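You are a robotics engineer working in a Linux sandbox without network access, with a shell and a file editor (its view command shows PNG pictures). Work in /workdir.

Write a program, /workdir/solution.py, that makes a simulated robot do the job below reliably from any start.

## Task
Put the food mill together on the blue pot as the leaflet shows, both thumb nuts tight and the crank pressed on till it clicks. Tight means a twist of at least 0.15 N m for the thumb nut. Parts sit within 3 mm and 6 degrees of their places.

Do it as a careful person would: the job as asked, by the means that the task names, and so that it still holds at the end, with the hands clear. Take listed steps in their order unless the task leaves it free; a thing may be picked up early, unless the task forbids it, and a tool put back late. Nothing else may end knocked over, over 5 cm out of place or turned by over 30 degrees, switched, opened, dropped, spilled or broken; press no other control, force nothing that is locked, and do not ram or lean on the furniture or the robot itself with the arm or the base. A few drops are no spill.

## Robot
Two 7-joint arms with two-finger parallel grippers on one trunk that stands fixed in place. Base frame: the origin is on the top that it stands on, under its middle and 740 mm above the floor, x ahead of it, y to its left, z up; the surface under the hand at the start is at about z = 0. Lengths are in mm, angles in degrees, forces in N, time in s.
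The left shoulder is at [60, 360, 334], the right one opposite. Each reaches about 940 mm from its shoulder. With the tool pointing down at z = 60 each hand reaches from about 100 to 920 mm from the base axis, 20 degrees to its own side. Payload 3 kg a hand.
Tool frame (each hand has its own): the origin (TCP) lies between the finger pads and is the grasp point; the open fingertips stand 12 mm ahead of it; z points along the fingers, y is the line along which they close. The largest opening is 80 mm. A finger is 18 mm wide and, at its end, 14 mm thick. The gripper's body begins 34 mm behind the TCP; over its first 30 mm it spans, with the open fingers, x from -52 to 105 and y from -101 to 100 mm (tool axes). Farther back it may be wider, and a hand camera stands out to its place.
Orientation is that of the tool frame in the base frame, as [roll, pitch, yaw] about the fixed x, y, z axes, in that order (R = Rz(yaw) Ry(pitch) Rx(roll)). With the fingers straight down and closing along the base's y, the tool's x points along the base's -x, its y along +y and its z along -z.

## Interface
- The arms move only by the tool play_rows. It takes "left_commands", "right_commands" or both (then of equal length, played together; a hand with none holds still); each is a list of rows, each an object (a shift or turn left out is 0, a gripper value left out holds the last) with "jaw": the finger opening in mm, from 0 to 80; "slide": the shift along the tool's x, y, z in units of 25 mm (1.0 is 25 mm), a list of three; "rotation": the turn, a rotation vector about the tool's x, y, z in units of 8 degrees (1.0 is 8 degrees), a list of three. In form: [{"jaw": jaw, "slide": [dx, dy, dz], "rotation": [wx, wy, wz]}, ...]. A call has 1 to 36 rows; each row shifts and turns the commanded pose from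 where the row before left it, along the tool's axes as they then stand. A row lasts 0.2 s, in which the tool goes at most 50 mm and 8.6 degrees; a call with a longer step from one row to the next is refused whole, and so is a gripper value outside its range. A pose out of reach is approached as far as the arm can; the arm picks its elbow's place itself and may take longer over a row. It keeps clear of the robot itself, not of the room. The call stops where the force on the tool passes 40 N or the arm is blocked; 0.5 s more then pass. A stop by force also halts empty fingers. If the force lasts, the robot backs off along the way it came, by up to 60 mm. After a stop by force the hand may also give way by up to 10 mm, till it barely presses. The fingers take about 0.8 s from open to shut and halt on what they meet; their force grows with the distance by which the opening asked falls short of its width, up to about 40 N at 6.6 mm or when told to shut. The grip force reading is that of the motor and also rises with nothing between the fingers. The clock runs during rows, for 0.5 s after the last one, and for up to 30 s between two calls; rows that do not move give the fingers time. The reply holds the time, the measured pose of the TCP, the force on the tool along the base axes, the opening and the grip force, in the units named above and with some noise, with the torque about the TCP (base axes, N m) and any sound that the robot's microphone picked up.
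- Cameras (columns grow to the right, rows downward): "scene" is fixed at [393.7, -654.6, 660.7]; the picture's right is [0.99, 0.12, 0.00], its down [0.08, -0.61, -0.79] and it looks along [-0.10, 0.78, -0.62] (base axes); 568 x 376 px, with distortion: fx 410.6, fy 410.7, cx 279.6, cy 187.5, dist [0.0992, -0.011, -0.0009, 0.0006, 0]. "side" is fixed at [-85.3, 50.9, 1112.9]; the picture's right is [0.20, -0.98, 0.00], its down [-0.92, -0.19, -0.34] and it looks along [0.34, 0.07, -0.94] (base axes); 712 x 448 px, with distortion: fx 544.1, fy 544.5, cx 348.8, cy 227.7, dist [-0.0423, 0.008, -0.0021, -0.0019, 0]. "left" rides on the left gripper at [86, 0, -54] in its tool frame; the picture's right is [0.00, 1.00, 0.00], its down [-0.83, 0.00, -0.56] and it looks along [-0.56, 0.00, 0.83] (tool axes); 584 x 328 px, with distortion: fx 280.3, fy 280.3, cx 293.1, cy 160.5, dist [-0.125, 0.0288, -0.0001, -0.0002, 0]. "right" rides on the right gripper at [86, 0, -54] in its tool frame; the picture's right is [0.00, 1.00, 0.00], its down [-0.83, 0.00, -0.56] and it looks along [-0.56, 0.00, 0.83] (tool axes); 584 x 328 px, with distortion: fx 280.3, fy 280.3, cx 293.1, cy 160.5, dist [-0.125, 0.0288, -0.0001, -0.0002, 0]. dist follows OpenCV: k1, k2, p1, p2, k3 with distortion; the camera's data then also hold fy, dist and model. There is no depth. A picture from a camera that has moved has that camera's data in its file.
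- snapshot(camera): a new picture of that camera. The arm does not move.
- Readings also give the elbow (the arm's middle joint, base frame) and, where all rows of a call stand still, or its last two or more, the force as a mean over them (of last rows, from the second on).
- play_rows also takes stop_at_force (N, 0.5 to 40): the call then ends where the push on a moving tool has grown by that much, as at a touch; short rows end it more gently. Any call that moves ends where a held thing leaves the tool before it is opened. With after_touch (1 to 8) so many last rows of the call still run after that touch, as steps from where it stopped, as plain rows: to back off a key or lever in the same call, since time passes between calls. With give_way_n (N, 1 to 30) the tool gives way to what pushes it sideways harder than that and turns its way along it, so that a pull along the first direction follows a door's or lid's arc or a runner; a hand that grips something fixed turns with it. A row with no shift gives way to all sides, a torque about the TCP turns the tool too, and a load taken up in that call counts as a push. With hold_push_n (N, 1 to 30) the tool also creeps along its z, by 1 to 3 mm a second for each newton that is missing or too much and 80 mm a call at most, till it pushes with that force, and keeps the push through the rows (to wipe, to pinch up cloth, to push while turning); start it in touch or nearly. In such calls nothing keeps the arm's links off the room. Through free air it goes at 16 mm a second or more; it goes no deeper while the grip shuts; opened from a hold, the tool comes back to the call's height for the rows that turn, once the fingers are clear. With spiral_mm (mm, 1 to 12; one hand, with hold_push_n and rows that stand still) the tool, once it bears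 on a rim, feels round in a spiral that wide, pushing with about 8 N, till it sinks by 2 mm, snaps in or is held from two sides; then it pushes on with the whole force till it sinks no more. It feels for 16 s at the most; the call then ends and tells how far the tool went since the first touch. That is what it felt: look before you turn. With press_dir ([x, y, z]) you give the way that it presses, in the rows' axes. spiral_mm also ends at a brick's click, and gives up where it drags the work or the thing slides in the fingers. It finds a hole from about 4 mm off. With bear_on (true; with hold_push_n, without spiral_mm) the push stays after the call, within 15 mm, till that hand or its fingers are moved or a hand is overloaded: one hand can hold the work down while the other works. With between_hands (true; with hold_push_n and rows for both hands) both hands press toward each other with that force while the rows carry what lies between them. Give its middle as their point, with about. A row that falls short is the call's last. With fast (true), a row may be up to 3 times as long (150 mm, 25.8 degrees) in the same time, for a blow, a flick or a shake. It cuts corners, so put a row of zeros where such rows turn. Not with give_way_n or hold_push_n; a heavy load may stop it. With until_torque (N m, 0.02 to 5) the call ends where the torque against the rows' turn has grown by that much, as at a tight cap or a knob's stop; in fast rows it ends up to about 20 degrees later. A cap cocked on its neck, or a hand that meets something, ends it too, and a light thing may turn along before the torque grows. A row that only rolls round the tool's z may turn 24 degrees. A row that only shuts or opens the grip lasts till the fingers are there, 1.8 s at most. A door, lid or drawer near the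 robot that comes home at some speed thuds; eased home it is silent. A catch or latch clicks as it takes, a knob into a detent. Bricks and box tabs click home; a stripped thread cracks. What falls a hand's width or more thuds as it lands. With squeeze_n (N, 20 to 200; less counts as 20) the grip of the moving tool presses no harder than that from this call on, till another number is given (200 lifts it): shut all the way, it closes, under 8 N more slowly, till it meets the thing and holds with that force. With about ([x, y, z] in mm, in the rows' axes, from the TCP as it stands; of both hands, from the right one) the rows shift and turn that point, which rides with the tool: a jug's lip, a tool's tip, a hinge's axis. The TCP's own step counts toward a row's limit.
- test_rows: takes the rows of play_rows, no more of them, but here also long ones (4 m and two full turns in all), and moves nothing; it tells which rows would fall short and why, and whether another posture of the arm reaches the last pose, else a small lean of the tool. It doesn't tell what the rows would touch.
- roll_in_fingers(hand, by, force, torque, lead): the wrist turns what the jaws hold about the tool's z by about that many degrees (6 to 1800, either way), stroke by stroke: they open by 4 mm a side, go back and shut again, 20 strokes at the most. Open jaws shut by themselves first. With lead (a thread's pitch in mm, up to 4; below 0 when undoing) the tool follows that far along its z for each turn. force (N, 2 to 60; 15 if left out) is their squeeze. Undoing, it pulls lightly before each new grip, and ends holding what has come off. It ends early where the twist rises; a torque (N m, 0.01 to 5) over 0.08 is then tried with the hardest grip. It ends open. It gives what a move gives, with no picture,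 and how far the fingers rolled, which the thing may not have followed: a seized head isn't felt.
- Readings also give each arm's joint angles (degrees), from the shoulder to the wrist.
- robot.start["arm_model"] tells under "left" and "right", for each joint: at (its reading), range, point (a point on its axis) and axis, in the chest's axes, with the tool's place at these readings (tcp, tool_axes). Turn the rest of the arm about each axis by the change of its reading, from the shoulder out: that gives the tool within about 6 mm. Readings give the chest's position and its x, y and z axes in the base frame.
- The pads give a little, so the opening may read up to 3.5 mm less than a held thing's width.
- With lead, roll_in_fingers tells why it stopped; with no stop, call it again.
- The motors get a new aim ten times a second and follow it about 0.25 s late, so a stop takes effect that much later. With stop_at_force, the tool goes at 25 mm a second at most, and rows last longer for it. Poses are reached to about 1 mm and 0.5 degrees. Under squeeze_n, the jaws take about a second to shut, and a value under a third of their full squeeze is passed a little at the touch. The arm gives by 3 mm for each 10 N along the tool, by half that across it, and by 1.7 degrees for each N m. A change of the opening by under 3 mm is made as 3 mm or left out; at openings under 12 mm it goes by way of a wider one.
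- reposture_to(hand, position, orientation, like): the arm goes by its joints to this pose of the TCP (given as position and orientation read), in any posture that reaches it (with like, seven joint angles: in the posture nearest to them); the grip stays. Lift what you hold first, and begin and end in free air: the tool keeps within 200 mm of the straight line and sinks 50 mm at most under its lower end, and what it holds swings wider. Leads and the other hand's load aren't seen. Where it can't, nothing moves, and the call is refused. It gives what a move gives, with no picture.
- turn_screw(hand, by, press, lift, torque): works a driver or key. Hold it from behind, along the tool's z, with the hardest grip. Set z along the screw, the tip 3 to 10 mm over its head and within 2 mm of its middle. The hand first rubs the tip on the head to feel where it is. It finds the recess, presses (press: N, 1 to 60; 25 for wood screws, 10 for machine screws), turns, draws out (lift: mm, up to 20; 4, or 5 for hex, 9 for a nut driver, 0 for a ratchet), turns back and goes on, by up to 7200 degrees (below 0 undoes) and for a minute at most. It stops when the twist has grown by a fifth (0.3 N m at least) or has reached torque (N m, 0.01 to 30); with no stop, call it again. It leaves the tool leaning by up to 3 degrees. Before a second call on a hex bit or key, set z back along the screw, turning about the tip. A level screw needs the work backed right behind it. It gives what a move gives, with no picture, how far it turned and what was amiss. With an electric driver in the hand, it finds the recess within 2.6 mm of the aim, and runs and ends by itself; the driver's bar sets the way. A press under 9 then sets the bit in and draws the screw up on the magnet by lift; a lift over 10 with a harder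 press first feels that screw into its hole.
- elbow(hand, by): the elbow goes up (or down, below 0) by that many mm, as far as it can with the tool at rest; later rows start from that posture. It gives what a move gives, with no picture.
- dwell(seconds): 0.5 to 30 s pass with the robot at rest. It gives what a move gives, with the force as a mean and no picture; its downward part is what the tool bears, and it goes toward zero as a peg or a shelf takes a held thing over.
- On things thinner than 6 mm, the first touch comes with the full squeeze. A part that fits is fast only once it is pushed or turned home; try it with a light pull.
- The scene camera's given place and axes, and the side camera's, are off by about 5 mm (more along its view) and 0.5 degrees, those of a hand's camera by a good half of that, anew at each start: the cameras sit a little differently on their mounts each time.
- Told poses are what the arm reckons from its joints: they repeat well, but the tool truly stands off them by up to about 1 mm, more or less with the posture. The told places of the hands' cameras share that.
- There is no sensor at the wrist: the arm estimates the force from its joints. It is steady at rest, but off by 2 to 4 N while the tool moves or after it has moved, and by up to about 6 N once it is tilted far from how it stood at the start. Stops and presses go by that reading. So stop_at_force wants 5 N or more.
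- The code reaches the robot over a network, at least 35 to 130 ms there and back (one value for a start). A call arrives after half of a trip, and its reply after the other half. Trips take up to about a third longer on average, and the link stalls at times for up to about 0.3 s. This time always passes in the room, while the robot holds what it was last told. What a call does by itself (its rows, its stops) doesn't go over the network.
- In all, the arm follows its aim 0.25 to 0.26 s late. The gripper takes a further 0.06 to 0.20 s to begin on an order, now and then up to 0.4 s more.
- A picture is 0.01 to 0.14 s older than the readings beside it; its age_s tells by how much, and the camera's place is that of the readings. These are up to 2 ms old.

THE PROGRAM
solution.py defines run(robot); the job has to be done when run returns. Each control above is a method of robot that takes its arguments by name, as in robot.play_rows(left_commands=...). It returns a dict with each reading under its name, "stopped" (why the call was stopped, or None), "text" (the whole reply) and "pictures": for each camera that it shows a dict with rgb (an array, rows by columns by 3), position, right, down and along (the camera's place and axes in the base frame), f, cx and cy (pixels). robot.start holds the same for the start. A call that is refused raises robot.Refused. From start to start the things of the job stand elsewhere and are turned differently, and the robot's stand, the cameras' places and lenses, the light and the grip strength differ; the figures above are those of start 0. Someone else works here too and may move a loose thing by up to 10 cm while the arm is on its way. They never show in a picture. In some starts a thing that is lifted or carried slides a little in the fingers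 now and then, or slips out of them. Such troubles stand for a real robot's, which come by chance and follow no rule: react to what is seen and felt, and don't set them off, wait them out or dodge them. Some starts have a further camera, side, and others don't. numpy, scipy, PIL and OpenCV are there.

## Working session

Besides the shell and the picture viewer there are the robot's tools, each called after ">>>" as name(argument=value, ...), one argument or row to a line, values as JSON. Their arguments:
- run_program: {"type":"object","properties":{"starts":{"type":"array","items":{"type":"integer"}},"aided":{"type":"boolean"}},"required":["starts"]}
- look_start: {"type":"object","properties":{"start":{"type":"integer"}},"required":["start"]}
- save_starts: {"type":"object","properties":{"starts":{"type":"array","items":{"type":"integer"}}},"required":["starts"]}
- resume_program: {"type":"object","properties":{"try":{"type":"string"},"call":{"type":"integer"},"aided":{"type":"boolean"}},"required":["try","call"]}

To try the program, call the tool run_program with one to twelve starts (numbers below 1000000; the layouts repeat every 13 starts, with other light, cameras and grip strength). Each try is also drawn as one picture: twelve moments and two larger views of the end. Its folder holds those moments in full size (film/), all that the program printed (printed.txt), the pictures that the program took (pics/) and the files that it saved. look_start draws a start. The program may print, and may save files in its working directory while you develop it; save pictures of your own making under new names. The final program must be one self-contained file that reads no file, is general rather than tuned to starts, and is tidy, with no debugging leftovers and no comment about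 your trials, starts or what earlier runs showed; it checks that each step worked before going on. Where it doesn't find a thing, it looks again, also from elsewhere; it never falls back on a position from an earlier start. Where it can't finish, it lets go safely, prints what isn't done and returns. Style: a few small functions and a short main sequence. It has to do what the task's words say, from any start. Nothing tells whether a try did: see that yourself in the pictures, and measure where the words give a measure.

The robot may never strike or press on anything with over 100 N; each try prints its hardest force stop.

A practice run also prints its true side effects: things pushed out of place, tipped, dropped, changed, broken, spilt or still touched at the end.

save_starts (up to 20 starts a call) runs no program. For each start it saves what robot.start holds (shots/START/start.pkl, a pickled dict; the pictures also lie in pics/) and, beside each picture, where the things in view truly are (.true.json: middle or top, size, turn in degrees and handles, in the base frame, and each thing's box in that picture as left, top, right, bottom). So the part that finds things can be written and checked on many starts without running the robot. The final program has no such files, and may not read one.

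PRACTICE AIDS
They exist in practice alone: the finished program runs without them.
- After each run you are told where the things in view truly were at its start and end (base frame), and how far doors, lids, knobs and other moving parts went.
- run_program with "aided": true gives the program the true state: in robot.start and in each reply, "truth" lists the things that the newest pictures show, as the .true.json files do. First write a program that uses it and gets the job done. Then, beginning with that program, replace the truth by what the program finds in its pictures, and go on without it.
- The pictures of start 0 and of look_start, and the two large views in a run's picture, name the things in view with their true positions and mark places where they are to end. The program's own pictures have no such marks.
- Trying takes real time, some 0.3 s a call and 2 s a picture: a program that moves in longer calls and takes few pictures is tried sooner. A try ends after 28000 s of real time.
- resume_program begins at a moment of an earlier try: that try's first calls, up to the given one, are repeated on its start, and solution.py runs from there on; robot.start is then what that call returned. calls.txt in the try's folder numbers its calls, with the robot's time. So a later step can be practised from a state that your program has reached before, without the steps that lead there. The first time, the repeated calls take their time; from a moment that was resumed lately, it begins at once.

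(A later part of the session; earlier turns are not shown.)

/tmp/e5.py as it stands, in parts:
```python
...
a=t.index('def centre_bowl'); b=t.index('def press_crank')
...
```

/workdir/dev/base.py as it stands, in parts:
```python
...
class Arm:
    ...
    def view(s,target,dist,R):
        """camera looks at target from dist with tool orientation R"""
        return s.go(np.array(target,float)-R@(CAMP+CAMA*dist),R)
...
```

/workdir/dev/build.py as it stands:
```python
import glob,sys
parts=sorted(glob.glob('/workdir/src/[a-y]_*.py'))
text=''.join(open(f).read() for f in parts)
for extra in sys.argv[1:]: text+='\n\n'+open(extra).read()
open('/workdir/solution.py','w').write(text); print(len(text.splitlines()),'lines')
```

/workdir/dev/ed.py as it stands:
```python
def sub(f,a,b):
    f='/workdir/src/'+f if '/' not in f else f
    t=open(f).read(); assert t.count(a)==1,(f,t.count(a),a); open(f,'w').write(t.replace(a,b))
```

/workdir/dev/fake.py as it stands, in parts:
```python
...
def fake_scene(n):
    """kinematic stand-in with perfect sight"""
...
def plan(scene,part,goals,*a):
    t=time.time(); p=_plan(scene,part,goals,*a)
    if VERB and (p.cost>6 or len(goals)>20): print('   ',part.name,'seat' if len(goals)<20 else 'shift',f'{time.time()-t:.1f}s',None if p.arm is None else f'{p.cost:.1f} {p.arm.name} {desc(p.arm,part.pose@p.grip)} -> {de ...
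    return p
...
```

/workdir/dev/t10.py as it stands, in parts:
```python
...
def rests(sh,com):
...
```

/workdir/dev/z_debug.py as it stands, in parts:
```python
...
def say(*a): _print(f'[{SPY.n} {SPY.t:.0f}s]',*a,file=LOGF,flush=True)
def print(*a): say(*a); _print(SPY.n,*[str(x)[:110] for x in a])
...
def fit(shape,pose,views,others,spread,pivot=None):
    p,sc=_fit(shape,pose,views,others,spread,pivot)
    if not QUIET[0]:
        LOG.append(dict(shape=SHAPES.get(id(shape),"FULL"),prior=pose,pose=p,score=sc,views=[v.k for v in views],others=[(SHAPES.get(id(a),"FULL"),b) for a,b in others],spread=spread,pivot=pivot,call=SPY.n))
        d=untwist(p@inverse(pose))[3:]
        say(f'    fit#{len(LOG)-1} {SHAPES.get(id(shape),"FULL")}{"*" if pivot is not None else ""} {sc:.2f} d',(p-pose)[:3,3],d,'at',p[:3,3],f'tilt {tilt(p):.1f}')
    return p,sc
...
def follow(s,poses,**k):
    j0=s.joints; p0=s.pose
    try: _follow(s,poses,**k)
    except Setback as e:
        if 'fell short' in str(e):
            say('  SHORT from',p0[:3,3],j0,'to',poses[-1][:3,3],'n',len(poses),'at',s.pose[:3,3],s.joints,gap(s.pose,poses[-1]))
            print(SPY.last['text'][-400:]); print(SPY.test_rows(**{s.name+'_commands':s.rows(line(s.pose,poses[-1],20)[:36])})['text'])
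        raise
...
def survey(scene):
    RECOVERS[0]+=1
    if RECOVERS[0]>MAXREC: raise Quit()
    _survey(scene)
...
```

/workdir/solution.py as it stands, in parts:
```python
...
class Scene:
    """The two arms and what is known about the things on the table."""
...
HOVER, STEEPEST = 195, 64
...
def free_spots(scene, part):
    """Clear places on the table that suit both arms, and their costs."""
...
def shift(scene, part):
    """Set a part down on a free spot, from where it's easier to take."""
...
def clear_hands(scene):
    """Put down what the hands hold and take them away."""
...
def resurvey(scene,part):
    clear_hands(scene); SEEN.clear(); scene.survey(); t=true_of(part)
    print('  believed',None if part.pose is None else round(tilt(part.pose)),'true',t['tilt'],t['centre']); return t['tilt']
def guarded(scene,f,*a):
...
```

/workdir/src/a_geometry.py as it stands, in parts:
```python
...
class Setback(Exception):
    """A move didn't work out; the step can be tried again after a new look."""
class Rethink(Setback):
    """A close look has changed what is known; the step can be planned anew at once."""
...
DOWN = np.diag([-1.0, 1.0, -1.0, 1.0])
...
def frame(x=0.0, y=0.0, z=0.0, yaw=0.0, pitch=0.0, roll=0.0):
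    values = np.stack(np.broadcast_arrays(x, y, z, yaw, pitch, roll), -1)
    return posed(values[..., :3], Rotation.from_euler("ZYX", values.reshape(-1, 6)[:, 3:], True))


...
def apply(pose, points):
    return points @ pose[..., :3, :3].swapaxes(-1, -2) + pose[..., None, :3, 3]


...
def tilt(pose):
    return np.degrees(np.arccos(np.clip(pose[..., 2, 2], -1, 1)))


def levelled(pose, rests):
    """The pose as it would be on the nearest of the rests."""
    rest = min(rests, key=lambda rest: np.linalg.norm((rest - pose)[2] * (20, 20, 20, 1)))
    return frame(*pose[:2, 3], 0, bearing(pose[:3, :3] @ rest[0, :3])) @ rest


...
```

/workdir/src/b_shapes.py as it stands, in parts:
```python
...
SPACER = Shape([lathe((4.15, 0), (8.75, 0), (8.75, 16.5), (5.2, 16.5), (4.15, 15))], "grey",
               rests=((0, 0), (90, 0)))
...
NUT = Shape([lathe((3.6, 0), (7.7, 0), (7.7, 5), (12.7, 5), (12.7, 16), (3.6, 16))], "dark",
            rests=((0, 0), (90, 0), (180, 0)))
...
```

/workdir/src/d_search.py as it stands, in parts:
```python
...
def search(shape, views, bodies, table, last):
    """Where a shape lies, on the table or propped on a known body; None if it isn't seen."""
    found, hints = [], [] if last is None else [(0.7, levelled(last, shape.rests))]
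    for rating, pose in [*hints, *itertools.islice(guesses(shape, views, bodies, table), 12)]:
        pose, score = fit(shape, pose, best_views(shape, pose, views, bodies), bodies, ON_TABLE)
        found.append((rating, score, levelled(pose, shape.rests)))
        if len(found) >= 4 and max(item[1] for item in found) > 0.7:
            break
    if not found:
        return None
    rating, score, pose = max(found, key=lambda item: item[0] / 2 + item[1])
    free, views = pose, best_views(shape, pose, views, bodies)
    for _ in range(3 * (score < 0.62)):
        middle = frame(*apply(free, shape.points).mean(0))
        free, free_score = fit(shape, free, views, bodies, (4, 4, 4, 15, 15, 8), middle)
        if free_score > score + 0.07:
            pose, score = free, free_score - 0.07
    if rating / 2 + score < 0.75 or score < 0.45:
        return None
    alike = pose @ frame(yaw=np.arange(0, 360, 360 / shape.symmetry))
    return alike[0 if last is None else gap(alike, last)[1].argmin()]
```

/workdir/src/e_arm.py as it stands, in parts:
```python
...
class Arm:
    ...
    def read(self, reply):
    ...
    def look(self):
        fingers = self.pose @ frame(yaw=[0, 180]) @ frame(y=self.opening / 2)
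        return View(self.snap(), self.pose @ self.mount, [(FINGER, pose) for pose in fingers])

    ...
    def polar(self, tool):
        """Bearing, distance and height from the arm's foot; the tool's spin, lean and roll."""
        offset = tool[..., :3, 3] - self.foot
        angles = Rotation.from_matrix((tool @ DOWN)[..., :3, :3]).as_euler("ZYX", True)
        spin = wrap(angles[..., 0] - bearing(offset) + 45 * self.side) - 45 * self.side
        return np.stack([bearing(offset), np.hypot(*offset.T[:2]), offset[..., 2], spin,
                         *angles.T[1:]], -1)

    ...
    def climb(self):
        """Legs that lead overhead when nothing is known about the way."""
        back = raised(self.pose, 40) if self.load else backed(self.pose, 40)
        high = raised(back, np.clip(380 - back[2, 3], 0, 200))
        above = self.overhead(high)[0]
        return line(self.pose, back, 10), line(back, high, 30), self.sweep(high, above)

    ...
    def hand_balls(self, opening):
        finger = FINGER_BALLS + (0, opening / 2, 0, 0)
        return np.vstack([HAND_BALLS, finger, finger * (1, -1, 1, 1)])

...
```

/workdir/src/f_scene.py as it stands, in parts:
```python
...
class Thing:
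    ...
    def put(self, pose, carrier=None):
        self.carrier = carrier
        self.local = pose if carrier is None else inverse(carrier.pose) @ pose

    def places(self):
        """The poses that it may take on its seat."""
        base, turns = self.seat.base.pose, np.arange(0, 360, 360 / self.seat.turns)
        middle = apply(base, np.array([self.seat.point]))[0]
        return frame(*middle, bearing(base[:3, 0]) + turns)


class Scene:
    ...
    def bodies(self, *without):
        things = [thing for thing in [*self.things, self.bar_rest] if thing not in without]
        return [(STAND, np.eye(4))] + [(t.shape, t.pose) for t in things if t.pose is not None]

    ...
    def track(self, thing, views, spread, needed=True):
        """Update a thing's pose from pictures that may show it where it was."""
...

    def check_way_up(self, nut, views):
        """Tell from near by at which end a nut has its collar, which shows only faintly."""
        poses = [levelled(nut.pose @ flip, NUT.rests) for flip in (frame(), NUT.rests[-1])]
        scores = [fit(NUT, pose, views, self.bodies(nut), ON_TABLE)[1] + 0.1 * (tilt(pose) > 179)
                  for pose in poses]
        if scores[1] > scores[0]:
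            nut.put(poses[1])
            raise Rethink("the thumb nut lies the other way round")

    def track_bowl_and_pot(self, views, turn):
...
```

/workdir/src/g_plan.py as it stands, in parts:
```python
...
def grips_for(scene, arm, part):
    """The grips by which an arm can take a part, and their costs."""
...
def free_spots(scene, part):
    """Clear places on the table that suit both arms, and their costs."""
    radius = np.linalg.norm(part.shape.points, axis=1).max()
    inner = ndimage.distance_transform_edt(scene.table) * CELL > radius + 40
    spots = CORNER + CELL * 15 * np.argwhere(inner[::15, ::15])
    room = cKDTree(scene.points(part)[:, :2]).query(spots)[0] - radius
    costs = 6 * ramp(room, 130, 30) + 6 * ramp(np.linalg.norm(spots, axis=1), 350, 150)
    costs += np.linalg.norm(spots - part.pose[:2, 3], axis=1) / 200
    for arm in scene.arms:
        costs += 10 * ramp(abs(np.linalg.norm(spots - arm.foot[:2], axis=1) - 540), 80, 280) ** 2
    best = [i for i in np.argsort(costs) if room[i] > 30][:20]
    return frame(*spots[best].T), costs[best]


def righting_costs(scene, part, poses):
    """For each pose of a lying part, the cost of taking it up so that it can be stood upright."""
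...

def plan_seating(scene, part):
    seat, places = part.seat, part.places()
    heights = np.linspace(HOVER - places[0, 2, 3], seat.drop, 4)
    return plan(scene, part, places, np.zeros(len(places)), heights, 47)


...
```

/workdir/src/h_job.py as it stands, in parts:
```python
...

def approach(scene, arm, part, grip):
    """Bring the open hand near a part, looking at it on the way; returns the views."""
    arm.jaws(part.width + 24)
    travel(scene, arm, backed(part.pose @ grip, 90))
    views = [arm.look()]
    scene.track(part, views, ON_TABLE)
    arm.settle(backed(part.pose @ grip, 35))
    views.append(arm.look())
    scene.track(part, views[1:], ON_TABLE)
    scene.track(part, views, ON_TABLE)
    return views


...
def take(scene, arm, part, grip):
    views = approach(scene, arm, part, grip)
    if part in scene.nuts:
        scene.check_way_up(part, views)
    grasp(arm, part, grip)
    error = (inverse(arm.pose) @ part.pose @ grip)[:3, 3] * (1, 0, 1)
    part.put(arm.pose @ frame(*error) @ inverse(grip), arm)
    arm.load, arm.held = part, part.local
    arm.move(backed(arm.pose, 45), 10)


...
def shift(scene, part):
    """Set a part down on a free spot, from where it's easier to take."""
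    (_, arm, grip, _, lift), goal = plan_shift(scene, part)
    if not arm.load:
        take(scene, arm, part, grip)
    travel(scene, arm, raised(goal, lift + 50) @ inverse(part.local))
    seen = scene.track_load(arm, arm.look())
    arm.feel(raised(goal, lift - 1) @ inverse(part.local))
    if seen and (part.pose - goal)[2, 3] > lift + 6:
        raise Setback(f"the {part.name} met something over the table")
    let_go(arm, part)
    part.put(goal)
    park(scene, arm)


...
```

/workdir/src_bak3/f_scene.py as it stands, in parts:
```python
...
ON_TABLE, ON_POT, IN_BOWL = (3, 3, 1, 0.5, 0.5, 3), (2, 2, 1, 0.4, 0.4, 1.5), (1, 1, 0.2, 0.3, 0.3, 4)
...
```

```bash
cd /workdir && export OMP_NUM_THREADS=1 OPENBLAS_NUM_THREADS=1 && cp -r src src_bak7 && cat dev/ed.py && cat > /tmp/e1.py <<'EOF'
exec(open('/workdir/dev/ed.py').read())
sub('/workdir/src/f_scene.py','''    def check_way_up(self, nut, views):
        """Tell from near by at which end a nut has its collar, which shows only faintly."""
        poses = [levelled(nut.pose @ flip, NUT.rests) for flip in (frame(), NUT.rests[-1])]
        scores = [fit(NUT, pose, views, self.bodies(nut), ON_TABLE)[1] + 0.1 * (tilt(pose) > 179)
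                  for pose in poses]
        if scores[1] > scores[0]:
            nut.put(poses[1])
            raise Rethink("the thumb nut lies the other way round")
''','''    def check_rest(self, part, view):
        """Tell from near by which way up a small round part lies, as that hardly shows from afar.

        A nut's collar shows only faintly from above, so upside down is given a head start.
        """
        shape, poses = part.shape, [part.pose]
        middle = apply(part.pose, shape.points).mean(0)
        for rest in shape.rests:
            turns = frame(*middle[:2], 0, np.arange(0, 360, 30 if 0 < tilt(rest) < 180 else 360))
            poses += list(turns @ frame(*-apply(rest, shape.points).mean(0)[:2]) @ rest)
        fits = [fit(shape, pose, [view], self.bodies(part), (*ON_TABLE[:5], 10)) for pose in poses]
        pose, score = max(fits, key=lambda found: (found[1] + 0.04 * (found is fits[0])
                                                   + 0.08 * (tilt(found[0]) > 170)))
        if score > 0.5 and pose[:3, 2] @ part.pose[:3, 2] < 0.95:
            part.put(levelled(pose, shape.rests))
            raise Rethink(f"the {part.name} lies another way")
''')
sub('/workdir/src/h_job.py','''    views = [arm.look()]
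    scene.track(part, views, ON_TABLE)
''','''    views = [arm.look()]
    if part.shape in (NUT, SPACER):
        scene.check_rest(part, views[0])
    scene.track(part, views, ON_TABLE)
''')
sub('/workdir/src/h_job.py','''    views = approach(scene, arm, part, grip)
    if part in scene.nuts:
        scene.check_way_up(part, views)
''','''    approach(scene, arm, part, grip)
''')
sub('/workdir/src/d_search.py','''    found, hints = [], [] if last is None else [(0.7, levelled(last, shape.rests))]
''','''    vacant = last is not None and all(np.hypot(*(last - pose)[:2, 3]) > 15
                                      for other, pose in bodies if other is shape)
    found, hints = [], [(0.7, levelled(last, shape.rests))] if vacant else []
''')
EOF
python /tmp/e1.py; python - <<'EOF'
exec(open('/workdir/dev/lib.py').read())
print([tilt(r) for r in NUT.rests+SPACER.rests], [0 < tilt(r) < 180 for r in NUT.rests])
EOF
cat dev/t54.py; sed -n 1,80p dev/fake.py
```

```text
def sub(f,a,b):
    f='/workdir/src/'+f if '/' not in f else f
    t=open(f).read(); assert t.count(a)==1,(f,t.count(a),a); open(f,'w').write(t.replace(a,b))
[np.float64(0.0), np.float64(89.99999999999999), np.float64(180.0), np.float64(0.0), np.float64(89.99999999999999)] [np.False_, np.True_, np.False_]
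exec(open('/workdir/dev/fake.py').read().split("if __name__")[0])
for n in map(int,sys.argv[1:]):
    sc=fake_scene(n); print('layout',n)
    for arm in sc.arms:
        for leg in arm.climb(): arm.follow(leg)
    clear_hands(sc); sc.bowl.put(sc.bowl.places()[0],sc.pot)
    for t in (sc.disc,sc.paddle,sc.spacer,sc.bar): t.put(t.places()[0],sc.bowl)
    for nut in sc.nuts:
        nut.put(nut.pose@NUT.rests[-1])
        try: mount(sc,nut)
        except Setback as e: print('SETBACK',e)
        clear_hands(sc); [a.tried.clear() for a in sc.arms]
exec(open('/workdir/dev/bundle.py').read())
import json
NAMES={'leaflet':'leaflet','pot':'enamel pot','bowl':'mill bowl','sieve disc':'sieve disc','paddle':'mill paddle','spacer':'spacer sleeve','cross bar':'cross bar','thumb nut':'thumb nut','crank':'mill crank'}
class Fake:
    Refused=KeyError
    def __init__(s,start): s.start=start
def fake_scene(n):
    """kinematic stand-in with perfect sight"""
    d=survey_data(100+(n-9)%13) if (n-9)%13<12 else None
    if d is None:
        st=pickle.load(open(f'shots/{n}/start.pkl','rb')); th={}
        for f in glob.glob(f'/workdir/shots/{n}/pics/*.true.json'):
            for t in json.load(open(f))['things']: th[(t['name'],tuple(t['centre']))]=t
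        truth=list(th.values())
    else: st,truth=d['start'],d['truth']
    sc=Scene(Fake(st)); left=list(truth)
    for t in sc.things:
        k=next(x for x in left if x['name']==NAMES[t.name]); left.remove(k); t.put(truth_pose(k))
    sc.bar_rest.put(raised(sc.bar.pose,-14)); sc.surveys=1
    L=sc.leaflet.pose
    try: sc.table=pickle.load(open('v/tables.pkl','rb'))[n]
    except Exception: sc.table=np.zeros(CELLS,bool); sc.table[55:260,90:410]=True
    return sc
def _follow(self,poses,*a,**k):
    for p in poses:
        for q in line(self.pose,p,40,9):
            self.joints=self.solve(self.solve(self.joints[None],q[None]),q[None])[0]
        self.pose=p
    if not np.isfinite(self.posture(self.joints[None],self.pose[None])[0][0]): print('    !! short',self.name,self.pose[:3,3],self.joints)
Arm.follow=_follow
def _reposture(s,T,j):
    if s.load and VERB: print('    (overhead carry)',s.load.name)
    j=np.array(j,float)[None]
    for i in range(3): j=s.solve(j,T[None])
    s.joints=j[0]; s.pose=T
Arm.reposture=_reposture
def why(arm,starts,joints,stages,opening,obs):
    for tools in arm.sweep(starts,stages[0],8): joints=arm.solve(joints,tools)
    out=[[] for _ in joints]
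    for tools in stages:
        joints=arm.solve(arm.solve(joints,tools),tools); c,links=arm.posture(joints,tools); B=arm.hand_balls(opening)
        rl=(obs.query(links)[0]-56).min(1); C=apply(tools,B[:,:3]); rh=obs.query(C)[0]-B[:,3]; rt=(C[...,2]-B[:,3]).min(1)
        for k in range(len(joints)): out[k].append((c[k],rl[k],rh[k].min(),rt[k],rh[k].argmin()))
    return [f'{desc(arm,stages[-1][k])} strain {max(x[0] for x in o):.1f} links {min(x[1] for x in o):.0f} hand {min(x[2] for x in o):.0f} at {B[min(o,key=lambda x:x[2])[4]].round()} table {min(x[3] for x in o):.0f} j {joints[k].round()}' for k,o in enumerate(out)],np.array([min(min(x[1],x[2],x[3]) for x in o) for o in out])
Arm.feel=lambda s,g,step=2,force=6:(s.follow([g]),False)[1]
def _jaws(s,o):
    if o>0: s.load=None
    s.opening=min(o,80) if o>0 else getattr(s,'expect',0)
Arm.jaws=_jaws; Arm.look=lambda s:None
Scene.check_way_up=Scene.track=lambda *a,**k:None; Scene.track_load=lambda *a:True
_grasp=grasp
def grasp(arm,part,grip): arm.expect=part.width; _grasp(arm,part,grip)
def check_seat(scene,arm,part,turn): part.put(aim(part,turn[0],0),part.seat.base)
def desc(arm,T): p=arm.polar(T); return f'(r{p[1]:.0f} z{p[2]:.0f} s{p[3]:.0f} l{p[4]:.0f})'
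_plan=plan
def plan(scene,part,goals,*a):
    t=time.time(); p=_plan(scene,part,goals,*a)
    if VERB and (p.cost>6 or len(goals)>20): print('   ',part.name,'seat' if len(goals)<20 else 'shift',f'{time.time()-t:.1f}s',None if p.arm is None else f'{p.cost:.1f} {p.arm.name} {desc(p.arm,part.pose@p.grip)} -> {desc(p.arm,goals[p.goal]@p.grip)} +{p.lift:.1f}')
    return p
VERB=True
def play_job(sc):
    for arm in sc.arms:
        for leg in arm.climb(): arm.follow(leg)
    clear_hands(sc)
    try: make_room(sc)
    except Setback as e: print('    SETBACK',e)
    for part in (sc.bowl,sc.disc,sc.paddle,sc.spacer,sc.bar,*sc.nuts,sc.crank):
        try:
            clear_hands(sc); [a.tried.clear() for a in sc.arms]
            if part is sc.crank:
                f=plan(sc,sc.bowl,sc.bowl.pose[None],np.zeros(1),(45,0),47); approach(sc,f.arm,sc.bowl,f.grip); clear_hands(sc)
            mount(sc,part)
            if part in sc.nuts:
                clear_hands(sc); arm,st=plan_stroke(sc,part.places()[0][:3,3]+(0,0,9),40,28); (len(st)<28 or tilt(st[0]@DOWN)>1) and print('    stroke',arm.name,len(st)*8,desc(arm,st[0])); arm.jaws(40); travel(sc,arm,raised(st[len(st)//2],50))
        except Setback as e:
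            print('    SETBACK',e); part.put(part.places()[0],part.seat.base)
            for arm in sc.arms:
                arm.load=None
                for leg in arm.climb(): arm.follow(leg)
if __name__=='__main__':
```

```bash
cd /workdir && export OMP_NUM_THREADS=1 OPENBLAS_NUM_THREADS=1 && sed -i 's/Scene.check_way_up=/Scene.check_rest=/' dev/fake.py && cat > dev/x6.py <<'EOF'
MAXREC=16; ORDER=[None]; _plan_shift=plan_shift
def plan_shift(scene, part):
    if ORDER[0] is None: return _plan_shift(scene,part)
    spots, spot_costs = free_spots(scene, part); turns = frame(yaw=np.arange(0, 360, 45))
    goals = (spots[:, None] @ turns @ ORDER[0]).reshape(-1, 4, 4)
    found = plan(scene, part, goals, np.repeat(spot_costs, len(turns)), (50, 0), STEEPEST)
    if found.arm: return found, goals[found.goal]
    return _plan_shift(scene,part)
def upset(scene,part):
    for _ in range(2):
        ORDER[0]=part.shape.rests[1]; [a.tried.clear() for a in scene.arms]
        try: clear_hands(scene); shift(scene,part)
        except Setback as e: print('upset:',e); break
        finally: ORDER[0]=None
        if tilt(part.pose)>45: break
    print('upset',part.name,None if part.pose is None else round(tilt(part.pose)))
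_check_rest=Scene.check_rest
def check_rest(s,part,view):
    c=[x for x in SPY.truth if x['name'][:5]==part.name[:5]]
    t=min(c,key=lambda x:np.hypot(*(x['centre'][:2]-part.pose[:2,3]))) if c else {}
    b=round(tilt(part.pose)); QUIET[0]=1
    try: _check_rest(s,part,view)
    finally:
        QUIET[0]=0; say('  REST',part.name,'pic',view.k,'believed',b,'->',round(tilt(part.pose)),'true',t.get('tilt'),t.get('centre'))
Scene.check_rest=check_rest
_job=_run
def _run(robot):
    scene=Scene(robot); clear_hands(scene); scene.survey()
    for part in [*scene.nuts,scene.spacer][:2+int(round(scene.pot.pose[0,3]/10))%2]:
        if all(t.pose is not None for t in scene.things): upset(scene,part)
    try: clear_hands(scene)
    except Setback as e: print('upset:',e)
    print('JOB'); robot.start={**robot.start,**{k:v for k,v in SPY.last.items() if k.startswith(('left_','right_'))}}
    _job(robot)
EOF
python dev/build.py dev/z_debug.py dev/x6.py && python -c "import ast;ast.parse(open('solution.py').read())"; timeout 500 python dev/t54.py 0
```

```text
1631 lines
layout 0
    thumb nut seat 2.5s None
    thumb nut shift 2.6s None
    thumb nut shift 2.6s None
    thumb nut shift 2.7s 41.6 left (r449 z16 s-145 l0) -> (r488 z16 s-140 l0) +0.0
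    thumb nut seat 2.1s None
    thumb nut shift 2.0s None
    thumb nut shift 2.1s None
    thumb nut shift 2.3s 41.3 left (r488 z16 s-50 l0) -> (r488 z16 s-50 l0) +0.0
    thumb nut seat 2.1s None
    thumb nut shift 2.1s None
    thumb nut shift 2.1s None
    thumb nut shift 2.3s 41.3 left (r488 z16 s40 l0) -> (r488 z16 s40 l0) +0.0
    thumb nut seat 2.1s None
    thumb nut shift 2.1s None
    thumb nut shift 2.1s None
    thumb nut shift 2.3s 42.4 left (r488 z16 s110 l8) -> (r488 z16 s110 l8) +0.0
SETBACK no arm can bring the thumb nut to its seat
    thumb nut seat 1.0s None
    thumb nut shift 1.1s None
    thumb nut shift 1.3s 18.4 right (r398 z17 s151 l-30) -> (r447 z14 s108 l60) +9.7
    thumb nut seat 0.6s 11.1 right (r454 z17 s-69 l52) -> (r621 z169 s95 l-37) +0.0
```

```bash
cd /workdir && export OMP_NUM_THREADS=1 OPENBLAS_NUM_THREADS=1 && cat > dev/t59.py <<'EOF'
exec(open('/workdir/dev/fake.py').read().split("if __name__")[0])
sc=fake_scene(int(sys.argv[1]))
for arm in sc.arms:
    for leg in arm.climb(): arm.follow(leg)
clear_hands(sc); sc.bowl.put(sc.bowl.places()[0],sc.pot)
for t in (sc.disc,sc.paddle,sc.spacer,sc.bar): t.put(t.places()[0],sc.bowl)
part=sc.nuts[0]; spots,c=free_spots(sc,part); print(part.pose[:3,3],spots[:,:2,3].round().tolist(),c)
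part.put(spots[0]@NUT.rests[-1])
for arm in sc.arms:
    g,c=grips_for(sc,arm,part); P=arm.polar(part.pose@g); ok=np.isfinite(c)
    print(arm.name,len(g),ok.sum())
    for lean in np.unique(P[:,4].round()):
        m=(P[:,4].round()==lean)
        goal=spots[0]@NUT.rests[1]; ends=goal@g[m&ok]; hand=arm.hand_balls(part.width+16)
        lifts=(3 + hand[:, 3] - apply(ends, hand[:, :3])[..., 2]).max(1, initial=0); t=tilt(ends@DOWN)
        good=(t<=64)&(lifts<=15)
        print('  lean',lean,m.sum(),(m&ok).sum(),'min tilt at goal',t.min(initial=180).round(),'good',good.sum(),'lifts',lifts[t<=64].round(1),'spins',P[m&ok][good][:,3].round())
EOF
python dev/t59.py 0
```

```text
[356.  22.   0.] [[340.0, -40.0], [340.0, -100.0], [400.0, -100.0], [340.0, 20.0], [400.0, -40.0], [460.0, -100.0], [400.0, 20.0], [400.0, 80.0], [400.0, 140.0], [400.0, 200.0], [520.0, -160.0], [460.0, 200.0], [400.0, 260.0], [520.0, -100.0], [460.0, -160.0], [340.0, -160.0], [460.0, 260.0], [400.0, -160.0], [280.0, -100.0], [280.0, -40.0]] [1.57 2.85 3.24 3.39 3.74 3.76 4.13 5.24 5.55 5.77 6.   6.1  6.15 6.6  7.23 7.46 7.54 7.71 7.95 7.97]
left 612 321
  lean -60.0 36 0 min tilt at goal 180.0 good 0 lifts [] spins []
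  lean -53.0 12 0 min tilt at goal 180.0 good 0 lifts [] spins []
  lean -52.0 24 0 min tilt at goal 180.0 good 0 lifts [] spins []
  lean -45.0 36 0 min tilt at goal 180.0 good 0 lifts [] spins []
  lean -38.0 32 0 min tilt at goal 180.0 good 0 lifts [] spins []
  lean -37.0 4 0 min tilt at goal 180.0 good 0 lifts [] spins []
  lean -30.0 36 20 min tilt at goal 60.0 good 3 lifts [20.7 10.8  9.7 10.8 20.7] spins [-115. -125. -135.]
  lean -23.0 20 5 min tilt at goal 71.0 good 0 lifts [] spins []
  lean -22.0 16 15 min tilt at goal 68.0 good 0 lifts [] spins []
  lean -15.0 36 23 min tilt at goal 75.0 good 0 lifts [] spins []
  lean -8.0 3 2 min tilt at goal 94.0 good 0 lifts [] spins []
  lean -7.0 33 28 min tilt at goal 83.0 good 0 lifts [] spins []
  lean 0.0 36 31 min tilt at goal 90.0 good 0 lifts [] spins []
  lean 7.0 11 10 min tilt at goal 83.0 good 0 lifts [] spins []
  lean 8.0 25 23 min tilt at goal 83.0 good 0 lifts [] spins []
  lean 15.0 36 29 min tilt at goal 75.0 good 0 lifts [] spins []
  lean 22.0 13 10 min tilt at goal 68.0 good 0 lifts [] spins []
  lean 23.0 23 21 min tilt at goal 69.0 good 0 lifts [] spins []
  lean 30.0 36 31 min tilt at goal 60.0 good 0 lifts [57.1 56.9 55.  55.  56.9] spins []
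  lean 38.0 36 30 min tilt at goal 53.0 good 0 lifts [43.2 43.2 42.  39.4 46.9 46.9 39.4 42.  43.2] spins []
  lean 45.0 36 22 min tilt at goal 45.0 good 0 lifts [28.6 28.9 28.3 27.  42.8 57.2 57.2 42.8 27.  28.3 28.9] spins []
  lean 52.0 19 15 min tilt at goal 38.0 good 5 lifts [13.9 14.4 14.5 22.9 39.2 54.2 54.2 39.2 22.9 14.5 14.4] spins [55. 45. 35. 75. 65.]
  lean 53.0 17 6 min tilt at goal 67.0 good 0 lifts [] spins []
  lean 60.0 36 0 min tilt at goal 180.0 good 0 lifts [] spins []
right 612 314
  lean -60.0 36 0 min tilt at goal 180.0 good 0 lifts [] spins []
  lean -53.0 12 0 min tilt at goal 180.0 good 0 lifts [] spins []
  lean -52.0 24 0 min tilt at goal 180.0 good 0 lifts [] spins []
  lean -45.0 36 0 min tilt at goal 180.0 good 0 lifts [] spins []
  lean -38.0 32 0 min tilt at goal 180.0 good 0 lifts [] spins []
  lean -37.0 4 0 min tilt at goal 180.0 good 0 lifts [] spins []
  lean -30.0 36 20 min tilt at goal 60.0 good 3 lifts [20.7 10.8  9.7 10.8 20.7] spins [141. 131. 121.]
  lean -23.0 20 7 min tilt at goal 71.0 good 0 lifts [] spins []
  lean -22.0 16 15 min tilt at goal 68.0 good 0 lifts [] spins []
  lean -15.0 36 23 min tilt at goal 75.0 good 0 lifts [] spins []
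  lean -8.0 3 2 min tilt at goal 94.0 good 0 lifts [] spins []
  lean -7.0 33 28 min tilt at goal 83.0 good 0 lifts [] spins []
  lean 0.0 36 32 min tilt at goal 90.0 good 0 lifts [] spins []
  lean 7.0 11 10 min tilt at goal 83.0 good 0 lifts [] spins []
  lean 8.0 25 23 min tilt at goal 83.0 good 0 lifts [] spins []
  lean 15.0 36 32 min tilt at goal 75.0 good 0 lifts [] spins []
  lean 22.0 13 10 min tilt at goal 68.0 good 0 lifts [] spins []
  lean 23.0 23 20 min tilt at goal 69.0 good 0 lifts [] spins []
  lean 30.0 36 30 min tilt at goal 60.0 good 0 lifts [57.1 56.9 55.  55.  56.9] spins []
  lean 38.0 36 29 min tilt at goal 53.0 good 0 lifts [43.2 43.2 42.  39.4 46.9 46.9 39.4 42.  43.2] spins []
  lean 45.0 36 18 min tilt at goal 45.0 good 0 lifts [28.6 28.9 28.3 27.  42.8 57.2 57.2 42.8 27.  28.3 28.9] spins []
  lean 52.0 19 14 min tilt at goal 38.0 good 5 lifts [13.9 14.4 14.5 22.9 39.2 54.2 54.2 39.2 22.9 14.5 14.4] spins [-49. -59. -69. -29. -39.]
  lean 53.0 17 1 min tilt at goal 67.0 good 0 lifts [] spins []
  lean 60.0 36 0 min tilt at goal 180.0 good 0 lifts [] spins []
```

```bash
cd /workdir && export OMP_NUM_THREADS=1 OPENBLAS_NUM_THREADS=1 && cat > /tmp/e2.py <<'EOF'
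exec(open('/workdir/dev/ed.py').read())
t=open('/workdir/src/g_plan.py').read()
a=t.index('def plan_shift'); b=t.index('def plan_seating')
t=t[:a]+'''def plan_resting(scene, part, rest):
    """A plan to set a part down on a free spot so that it rests that way; its goal is a pose."""
    spots, spot_costs = free_spots(scene, part)
    turns = frame(yaw=np.arange(0, 360, 45))
    goals = (spots[:, None] @ turns @ rest).reshape(-1, 4, 4)
    costs = np.repeat(spot_costs, len(turns))
    if tilt(rest) > 1:
        costs += np.minimum(righting_costs(scene, part, goals), 40)
    found = plan(scene, part, goals, costs, (50, 0), STEEPEST)
    return found._replace(goal=goals[found.goal])


def plan_shift(scene, part):
    """A plan to set a part down on a free spot, upright if that can be done."""
    for rest in part.shape.rests:
        sides = min(part.shape.symmetry, 6) if 1 < tilt(rest) < 179 else 1
        plans = [plan_resting(scene, part, rest @ frame(yaw=360 * i / sides)) for i in range(sides)]
        found = min(plans, key=lambda found: found.cost)
        if found.arm:
            return found
    raise Setback(f"no arm can move the {part.name}")


'''+t[b:]
open('/workdir/src/g_plan.py','w').write(t)
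sub('h_job.py','(_, arm, grip, _, lift), goal = plan_shift(scene, part)','_, arm, grip, goal, lift = plan_shift(scene, part)')
sub('/workdir/dev/x6.py','''    spots, spot_costs = free_spots(scene, part); turns = frame(yaw=np.arange(0, 360, 45))
    goals = (spots[:, None] @ turns @ ORDER[0]).reshape(-1, 4, 4)
    found = plan(scene, part, goals, np.repeat(spot_costs, len(turns)), (50, 0), STEEPEST)
    if found.arm: return found, goals[found.goal]
''','''    found=min((plan_resting(scene,part,ORDER[0]@frame(yaw=y)) for y in (0,90,180,270)),key=lambda f:f.cost)
    if found.arm: return found
''')
EOF
python /tmp/e2.py; timeout 280 python dev/t54.py 0 > v/a.txt & timeout 280 python dev/t54.py 7 > v/b.txt; wait; cat v/a.txt v/b.txt
```

```text
layout 0
    thumb nut seat 2.5s None
    thumb nut shift 2.5s None
    thumb nut shift 2.4s None
    thumb nut shift 2.4s None
    thumb nut shift 2.6s 23.4 left (r450 z17 s-35 l52) -> (r488 z14 s-20 l-35) +14.5
    thumb nut shift 2.5s 19.3 left (r450 z17 s-175 l-30) -> (r489 z14 s-80 l60) +9.7
    thumb nut shift 2.5s 19.0 left (r450 z17 s-115 l-30) -> (r489 z14 s-80 l60) +9.7
    thumb nut shift 2.3s None
    thumb nut seat 1.1s 10.7 right (r445 z17 s-4 l52) -> (r426 z169 s97 l-37) +0.0
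    thumb nut seat 1.0s None
    thumb nut shift 1.0s None
    thumb nut shift 1.2s 18.4 right (r398 z17 s151 l-30) -> (r447 z14 s108 l60) +9.7
    thumb nut shift 1.2s 18.5 left (r689 z17 s-71 l-30) -> (r656 z14 s-82 l60) +9.7
    thumb nut shift 1.3s 19.0 left (r688 z17 s-11 l-30) -> (r656 z14 s-82 l60) +9.7
    thumb nut shift 1.3s 20.0 left (r689 z17 s39 l-30) -> (r655 z13 s126 l59) +10.8
    thumb nut shift 1.3s 21.0 right (r397 z17 s41 l-30) -> (r448 z13 s80 l59) +10.8
    thumb nut shift 1.2s 18.3 right (r397 z17 s92 l-30) -> (r447 z14 s108 l60) +9.7
    thumb nut seat 0.6s 11.2 right (r454 z17 s-69 l52) -> (r621 z169 s95 l-37) +0.0
layout 7
    thumb nut seat 1.8s None
    thumb nut shift 1.8s None
    thumb nut shift 2.4s 24.4 left (r640 z17 s-148 l52) -> (r457 z14 s-106 l-38) +13.9
    thumb nut shift 1.9s 26.8 left (r641 z17 s-108 l52) -> (r456 z14 s-121 l-35) +14.5
    thumb nut shift 2.2s 22.9 right (r378 z17 s67 l-30) -> (r382 z14 s92 l60) +9.7
    thumb nut shift 2.1s 20.8 left (r642 z17 s-148 l-30) -> (r440 z14 s-84 l60) +9.7
    thumb nut shift 2.1s 24.7 right (r380 z17 s-13 l52) -> (r640 z14 s24 l-35) +14.5
    thumb nut shift 2.0s 22.7 left (r640 z17 s-18 l-30) -> (r440 z13 s-68 l59) +10.8
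    thumb nut seat 1.2s 10.4 right (r491 z17 s-8 l52) -> (r482 z169 s56 l-38) +0.0
    thumb nut seat 1.4s None
    thumb nut shift 1.4s None
    thumb nut shift 1.6s 28.2 right (r210 z17 s201 l-30) -> (r382 z13 s75 l59) +10.8
    thumb nut shift 1.5s None
    thumb nut shift 1.4s None
    thumb nut shift 1.5s None
    thumb nut shift 1.9s 21.5 left (r541 z17 s-116 l-30) -> (r440 z13 s-68 l59) +10.8
    thumb nut shift 1.8s 19.4 left (r541 z17 s-76 l-30) -> (r441 z13 s-101 l59) +10.8
    thumb nut seat 1.2s 11.4 right (r491 z17 s-8 l45) -> (r668 z168 s109 l-45) +0.0
```

```bash
cd /workdir && export OMP_NUM_THREADS=1 OPENBLAS_NUM_THREADS=1 && python - <<'EOF'
exec(open('/workdir/dev/ed.py').read())
sub('g_plan.py','''    return frame(*spots[best].T), costs[best]
''','''    if not best:
        raise Setback("there is no free spot on the table")
    return frame(*spots[best].T), costs[best]
''')
EOF
python dev/build.py dev/z_debug.py dev/x6.py; awk 'length>100' src/*.py
```

```text
1639 lines
```

>>> run_program(
  starts=[76,77,78,79,80,81,82,83],
  aided=true,
)

```text
start 76: the program ran to its end; ended at 2057 s after 955 calls; force stops 0; side effects: none; picture: runs/048_start76/film.png
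truly, at the start (base frame, mm): enamel pot middle [281.0, 172.0, 45.0], turned -76.0 degrees; mill bowl middle [378.0, 428.0, 48.0], turned -88.0 degrees; sieve disc middle [209.0, -50.0, 10.0], turned -118.0 degrees; mill paddle middle [422.0, -263.0, 52.0], turned 38.0 degrees; spacer sleeve middle [474.0, 132.0, 8.0], turned 167.0 degrees; cross bar middle [425.0, -65.0, 18.0], turned -115.0 degrees; thumb nut middle [520.0, 270.0, 8.0], turned 142.0 degrees; thumb nut middle [117.0, -212.0, 8.0], turned 2.0 degrees; mill crank middle [253.0, -252.0, 10.0], turned 175.0 degrees; leaflet middle [692.0, 180.0, 133.0], turned -81.0 degrees; bar rest middle [425.0, -65.0, 7.0], turned -115.0 degrees
truly, at the end (base frame, mm): enamel pot middle [282.0, 172.0, 45.0], turned -76.0 degrees; mill bowl middle [281.0, 172.0, 108.0], turned -76.0 degrees; sieve disc middle [280.0, 172.0, 73.0], turned -105.0 degrees; mill paddle middle [282.0, 174.0, 120.0], turned 106.0 degrees; spacer sleeve middle [281.0, 171.0, 126.0], turned -177.0 degrees; cross bar middle [281.0, 171.0, 139.0], turned -76.0 degrees; thumb nut middle [257.0, 268.0, 151.0], turned 132.0 degrees; thumb nut middle [304.0, 77.0, 151.0], turned 79.0 degrees; mill crank middle [289.0, 140.0, 179.0], turned -75.0 degrees
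64 upset: the thumb nut isn't where it was
64 upset thumb nut 0
93 upset thumb nut 90
93 JOB
543 Setback: the thumb nut lies another way
576 Setback: the thumb nut isn't where it was
955 The mill is together.
955 END real 3458 cpu 530

start 77: the program ran to its end; ended at 2503 s after 1143 calls; force stops 0; side effects: none; picture: runs/048_start77/film.png
truly, at the start (base frame, mm): enamel pot middle [266.0, 187.0, 45.0], turned -90.0 degrees; mill bowl middle [299.0, 504.0, 48.0], turned -123.0 degrees; sieve disc middle [280.0, -52.0, 10.0], turned -122.0 degrees; mill paddle middle [417.0, -273.0, 52.0], turned -128.0 degrees; spacer sleeve middle [338.0, 302.0, 8.0], turned 9.0 degrees; cross bar middle [532.0, -84.0, 18.0], turned -86.0 degrees; thumb nut middle [475.0, 186.0, 8.0], turned -137.0 degrees; thumb nut middle [353.0, 58.0, 8.0], turned 176.0 degrees; mill crank middle [131.0, -91.0, 10.0], turned -82.0 degrees; bar rest middle [532.0, -84.0, 7.0], turned -86.0 degrees; leaflet middle [636.0, 275.0, 133.0], turned -93.0 degrees
truly, at the end (base frame, mm): enamel pot middle [266.0, 187.0, 45.0], turned -90.0 degrees; mill bowl middle [266.0, 187.0, 108.0], turned 90.0 degrees; sieve disc middle [267.0, 187.0, 73.0], turned -119.0 degrees; mill paddle middle [264.0, 184.0, 120.0], turned -90.0 degrees; cross bar middle [266.0, 187.0, 139.0], turned -90.0 degrees; thumb nut middle [266.0, 89.0, 151.0], turned -155.0 degrees; thumb nut middle [265.0, 285.0, 151.0], turned 106.0 degrees; mill crank middle [267.0, 155.0, 179.0], turned -90.0 degrees
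64 upset: the thumb nut isn't where it was
64 upset thumb nut 0
91 upset thumb nut 90
113 upset spacer 90
113 JOB
625 Setback: the thumb nut isn't where it was
681 Setback: the thumb nut isn't where it was
745 Setback: the right arm fell short
1143 The mill is together.
1143 END real 4473 cpu 761

start 78: the program ran to its end; ended at 2446 s after 1118 calls; force stops 0; side effects: none; picture: runs/048_start78/film.png
truly, at the start (base frame, mm): enamel pot middle [183.0, 148.0, 45.0], turned -98.0 degrees; mill bowl middle [364.0, 452.0, 48.0], turned 78.0 degrees; sieve disc middle [72.0, -135.0, 10.0], turned 88.0 degrees; mill paddle middle [326.0, -172.0, 52.0], turned -10.0 degrees; spacer sleeve middle [350.0, 93.0, 8.0], turned -25.0 degrees; cross bar middle [507.0, 53.0, 18.0], turned -80.0 degrees; thumb nut middle [356.0, 22.0, 8.0], turned 136.0 degrees; thumb nut middle [432.0, -220.0, 8.0], turned -8.0 degrees; mill crank middle [165.0, -17.0, 10.0], turned 36.0 degrees; leaflet middle [671.0, 127.0, 133.0], turned -89.0 degrees; bar rest middle [507.0, 53.0, 7.0], turned -80.0 degrees
truly, at the end (base frame, mm): enamel pot middle [184.0, 148.0, 45.0], turned -97.0 degrees; mill bowl middle [184.0, 148.0, 108.0], turned 83.0 degrees; sieve disc middle [184.0, 147.0, 73.0], turned 170.0 degrees; mill paddle middle [184.0, 145.0, 120.0], turned -36.0 degrees; spacer sleeve middle [184.0, 148.0, 126.0], turned 0.0 degrees; cross bar middle [183.0, 148.0, 139.0], turned -97.0 degrees; thumb nut middle [196.0, 245.0, 151.0], turned 80.0 degrees; thumb nut middle [172.0, 51.0, 151.0], turned -144.0 degrees; mill crank middle [197.0, 178.0, 179.0], turned 66.0 degrees
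77 upset thumb nut 90
100 upset thumb nut 90
100 JOB
326 Setback: the thumb nut has shifted in the fingers
641 Setback: the thumb nut lies another way
942 Setback: the crank doesn't sit on its seat
1118 The mill is together.
1118 END real 4461 cpu 714

start 79: the program ran to its end; ended at 2424 s after 1116 calls; force stops 0; side effects: none; picture: runs/048_start79/film.png
truly, at the start (base frame, mm): enamel pot middle [405.0, 168.0, 45.0], turned -77.0 degrees; mill bowl middle [305.0, 513.0, 48.0], turned 21.0 degrees; sieve disc middle [158.0, -7.0, 10.0], turned -74.0 degrees; mill paddle middle [244.0, -284.0, 52.0], turned 62.0 degrees; spacer sleeve middle [299.0, -46.0, 8.0], turned -23.0 degrees; cross bar middle [416.0, -89.0, 18.0], turned -79.0 degrees; thumb nut middle [202.0, 157.0, 8.0], turned -1.0 degrees; thumb nut middle [494.0, -4.0, 8.0], turned 20.0 degrees; mill crank middle [304.0, -183.0, 10.0], turned 0.0 degrees; bar rest middle [416.0, -89.0, 7.0], turned -79.0 degrees; leaflet middle [689.0, 239.0, 133.0], turned -83.0 degrees
truly, at the end (base frame, mm): enamel pot middle [405.0, 168.0, 45.0], turned -77.0 degrees; mill bowl middle [406.0, 167.0, 108.0], turned -77.0 degrees; sieve disc middle [406.0, 167.0, 73.0], turned -91.0 degrees; mill paddle middle [408.0, 169.0, 120.0], turned 103.0 degrees; spacer sleeve middle [407.0, 166.0, 126.0], turned -127.0 degrees; cross bar middle [406.0, 167.0, 139.0], turned -77.0 degrees; thumb nut middle [428.0, 72.0, 151.0], turned -113.0 degrees; thumb nut middle [384.0, 263.0, 151.0], turned -43.0 degrees; mill crank middle [414.0, 136.0, 179.0], turned -76.0 degrees
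77 upset thumb nut 90
98 upset thumb nut 90
120 upset spacer 90
120 JOB
253 Setback: the spacer lies another way
364 Setback: the thumb nut lies another way
673 Setback: the thumb nut lies another way
982 Setback: the crank slipped out of the fingers
1116 The mill is together.
1116 END real 4013 cpu 569

start 80: the program ran to its end; ended at 2523 s after 1242 calls; force stops 0; side effects: none; picture: runs/048_start80/film.png
truly, at the start (base frame, mm): enamel pot middle [468.0, 1.0, 45.0], turned 175.0 degrees; mill bowl middle [576.0, -336.0, 48.0], turned -65.0 degrees; sieve disc middle [625.0, 223.0, 10.0], turned -5.0 degrees; mill paddle middle [398.0, 463.0, 52.0], turned -5.0 degrees; spacer sleeve middle [691.0, 326.0, 8.0], turned -99.0 degrees; cross bar middle [340.0, 283.0, 18.0], turned 97.0 degrees; thumb nut middle [337.0, 48.0, 8.0], turned 116.0 degrees; thumb nut middle [518.0, 210.0, 8.0], turned -62.0 degrees; mill crank middle [609.0, 41.0, 10.0], turned -101.0 degrees; bar rest middle [340.0, 283.0, 7.0], turned 97.0 degrees
truly, at the end (base frame, mm): enamel pot middle [468.0, 1.0, 45.0], turned 175.0 degrees; mill bowl middle [469.0, 2.0, 108.0], turned -5.0 degrees; sieve disc middle [469.0, 2.0, 73.0], turned -40.0 degrees; mill paddle middle [469.0, -1.0, 120.0], turned -65.0 degrees; spacer sleeve middle [470.0, 2.0, 126.0], turned -102.0 degrees; cross bar middle [469.0, 2.0, 139.0], turned -5.0 degrees; thumb nut middle [371.0, 11.0, 151.0], turned 16.0 degrees; thumb nut middle [566.0, -7.0, 151.0], turned -162.0 degrees; mill crank middle [501.0, -1.0, 179.0], turned -5.0 degrees
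79 upset thumb nut 90
106 upset: the thumb nut isn't where it was
106 upset thumb nut 0
131 upset spacer 90
131 JOB
631 Setback: the thumb nut lies another way
1016 Setback: the crank isn't where it was
1076 Setback: the crank slipped out of the fingers
1242 The mill is together.
1242 END real 4070 cpu 550

start 81: the program ran to its end; ended at 2580 s after 1181 calls; force stops 0; side effects: none; picture: runs/048_start81/film.png
truly, at the start (base frame, mm): enamel pot middle [622.0, 82.0, 45.0], turned 172.0 degrees; mill bowl middle [925.0, 89.0, 48.0], turned -67.0 degrees; sieve disc middle [433.0, 236.0, 10.0], turned -97.0 degrees; mill paddle middle [84.0, 168.0, 52.0], turned -9.0 degrees; spacer sleeve middle [357.0, -109.0, 8.0], turned 20.0 degrees; cross bar middle [328.0, 29.0, 18.0], turned 179.0 degrees; thumb nut middle [224.0, 243.0, 8.0], turned 128.0 degrees; thumb nut middle [348.0, 124.0, 8.0], turned -102.0 degrees; mill crank middle [325.0, 349.0, 10.0], turned -72.0 degrees; leaflet middle [674.0, -263.0, 133.0], turned 176.0 degrees; bar rest middle [328.0, 29.0, 7.0], turned 179.0 degrees
truly, at the end (base frame, mm): enamel pot middle [620.0, 83.0, 45.0], turned 172.0 degrees; mill bowl middle [621.0, 84.0, 108.0], turned -8.0 degrees; sieve disc middle [621.0, 84.0, 73.0], turned -107.0 degrees; mill paddle middle [619.0, 81.0, 120.0], turned -67.0 degrees; spacer sleeve middle [621.0, 84.0, 126.0], turned 42.0 degrees; cross bar middle [621.0, 84.0, 139.0], turned 173.0 degrees; thumb nut middle [523.0, 97.0, 151.0], turned 112.0 degrees; thumb nut middle [718.0, 71.0, 151.0], turned -143.0 degrees; mill crank middle [590.0, 88.0, 179.0], turned 172.0 degrees
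64 upset: the thumb nut isn't where it was
64 upset thumb nut 0
90 upset thumb nut 90
90 JOB
145 Setback: the bowl slipped out of the fingers
353 Setback: the thumb nut slipped out of the fingers
428 Setback: the thumb nut isn't where it was
727 Setback: the thumb nut isn't where it was
802 Setback: the thumb nut isn't where it was
1181 The mill is together.
1181 END real 4812 cpu 903

start 82: the program ran to its end; ended at 2596 s after 1165 calls; force stops 0; side effects: none; picture: runs/048_start82/film.png
truly, at the start (base frame, mm): enamel pot middle [543.0, 151.0, 45.0], turned 105.0 degrees; mill bowl middle [871.0, 103.0, 48.0], turned -164.0 degrees; sieve disc middle [283.0, 296.0, 10.0], turned 154.0 degrees; mill paddle middle [133.0, -82.0, 52.0], turned -157.0 degrees; spacer sleeve middle [631.0, -86.0, 8.0], turned -19.0 degrees; cross bar middle [333.0, -45.0, 18.0], turned -176.0 degrees; thumb nut middle [101.0, 80.0, 8.0], turned 54.0 degrees; thumb nut middle [305.0, 127.0, 8.0], turned 76.0 degrees; mill crank middle [525.0, -41.0, 10.0], turned 113.0 degrees; leaflet middle [664.0, -269.0, 133.0], turned -169.0 degrees; bar rest middle [333.0, -45.0, 7.0], turned -176.0 degrees
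truly, at the end (base frame, mm): enamel pot middle [546.0, 151.0, 45.0], turned 109.0 degrees; mill bowl middle [546.0, 151.0, 108.0], turned 105.0 degrees; sieve disc middle [545.0, 151.0, 73.0], turned 140.0 degrees; mill paddle middle [544.0, 147.0, 120.0], turned -72.0 degrees; spacer sleeve middle [546.0, 150.0, 126.0], turned 0.0 degrees; cross bar middle [545.0, 150.0, 139.0], turned -75.0 degrees; thumb nut middle [520.0, 245.0, 151.0], turned -165.0 degrees; thumb nut middle [572.0, 56.0, 151.0], turned -106.0 degrees; mill crank middle [553.0, 119.0, 179.0], turned -75.0 degrees
74 upset thumb nut 90
94 upset thumb nut 90
94 JOB
287 Setback: the thumb nut lies another way
322 Setback: the thumb nut isn't where it was
617 Setback: the thumb nut lies another way
648 Setback: the thumb nut isn't where it was
1165 The mill is together.
1165 END real 5367 cpu 832

start 83: the program ran to its end; ended at 2625 s after 1252 calls; force stops 0; side effects: none; picture: runs/048_start83/film.png
truly, at the start (base frame, mm): enamel pot middle [473.0, -48.0, 45.0], turned -92.0 degrees; mill bowl middle [470.0, -321.0, 48.0], turned -107.0 degrees; sieve disc middle [654.0, 218.0, 10.0], turned 18.0 degrees; mill paddle middle [342.0, 388.0, 52.0], turned 149.0 degrees; spacer sleeve middle [444.0, 208.0, 8.0], turned -23.0 degrees; cross bar middle [350.0, 200.0, 18.0], turned 88.0 degrees; thumb nut middle [544.0, 224.0, 8.0], turned 57.0 degrees; thumb nut middle [610.0, 115.0, 8.0], turned 164.0 degrees; mill crank middle [601.0, 348.0, 10.0], turned -30.0 degrees; bar rest middle [350.0, 200.0, 7.0], turned 88.0 degrees; leaflet middle [182.0, -75.0, 133.0], turned 91.0 degrees
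truly, at the end (base frame, mm): enamel pot middle [474.0, -47.0, 45.0], turned -92.0 degrees; mill bowl middle [474.0, -47.0, 108.0], turned -91.0 degrees; sieve disc middle [475.0, -47.0, 73.0], turned -12.0 degrees; mill paddle middle [477.0, -44.0, 120.0], turned 90.0 degrees; spacer sleeve middle [475.0, -46.0, 126.0], turned 122.0 degrees; cross bar middle [474.0, -47.0, 139.0], turned 89.0 degrees; thumb nut middle [471.0, -145.0, 151.0], turned 26.0 degrees; thumb nut middle [476.0, 51.0, 151.0], turned 29.0 degrees; mill crank middle [476.0, -15.0, 179.0], turned 88.0 degrees
77 upset thumb nut 90
100 upset thumb nut 90
122 upset spacer 90
122 JOB
295 Setback: the spacer isn't where it was
408 Setback: the thumb nut lies another way
427 Setback: there is no free way for the left hand
729 Setback: the thumb nut lies another way
843 Setback: the thumb nut won't go onto its seat
1252 The mill is together.
1252 END real 4463 cpu 677
```

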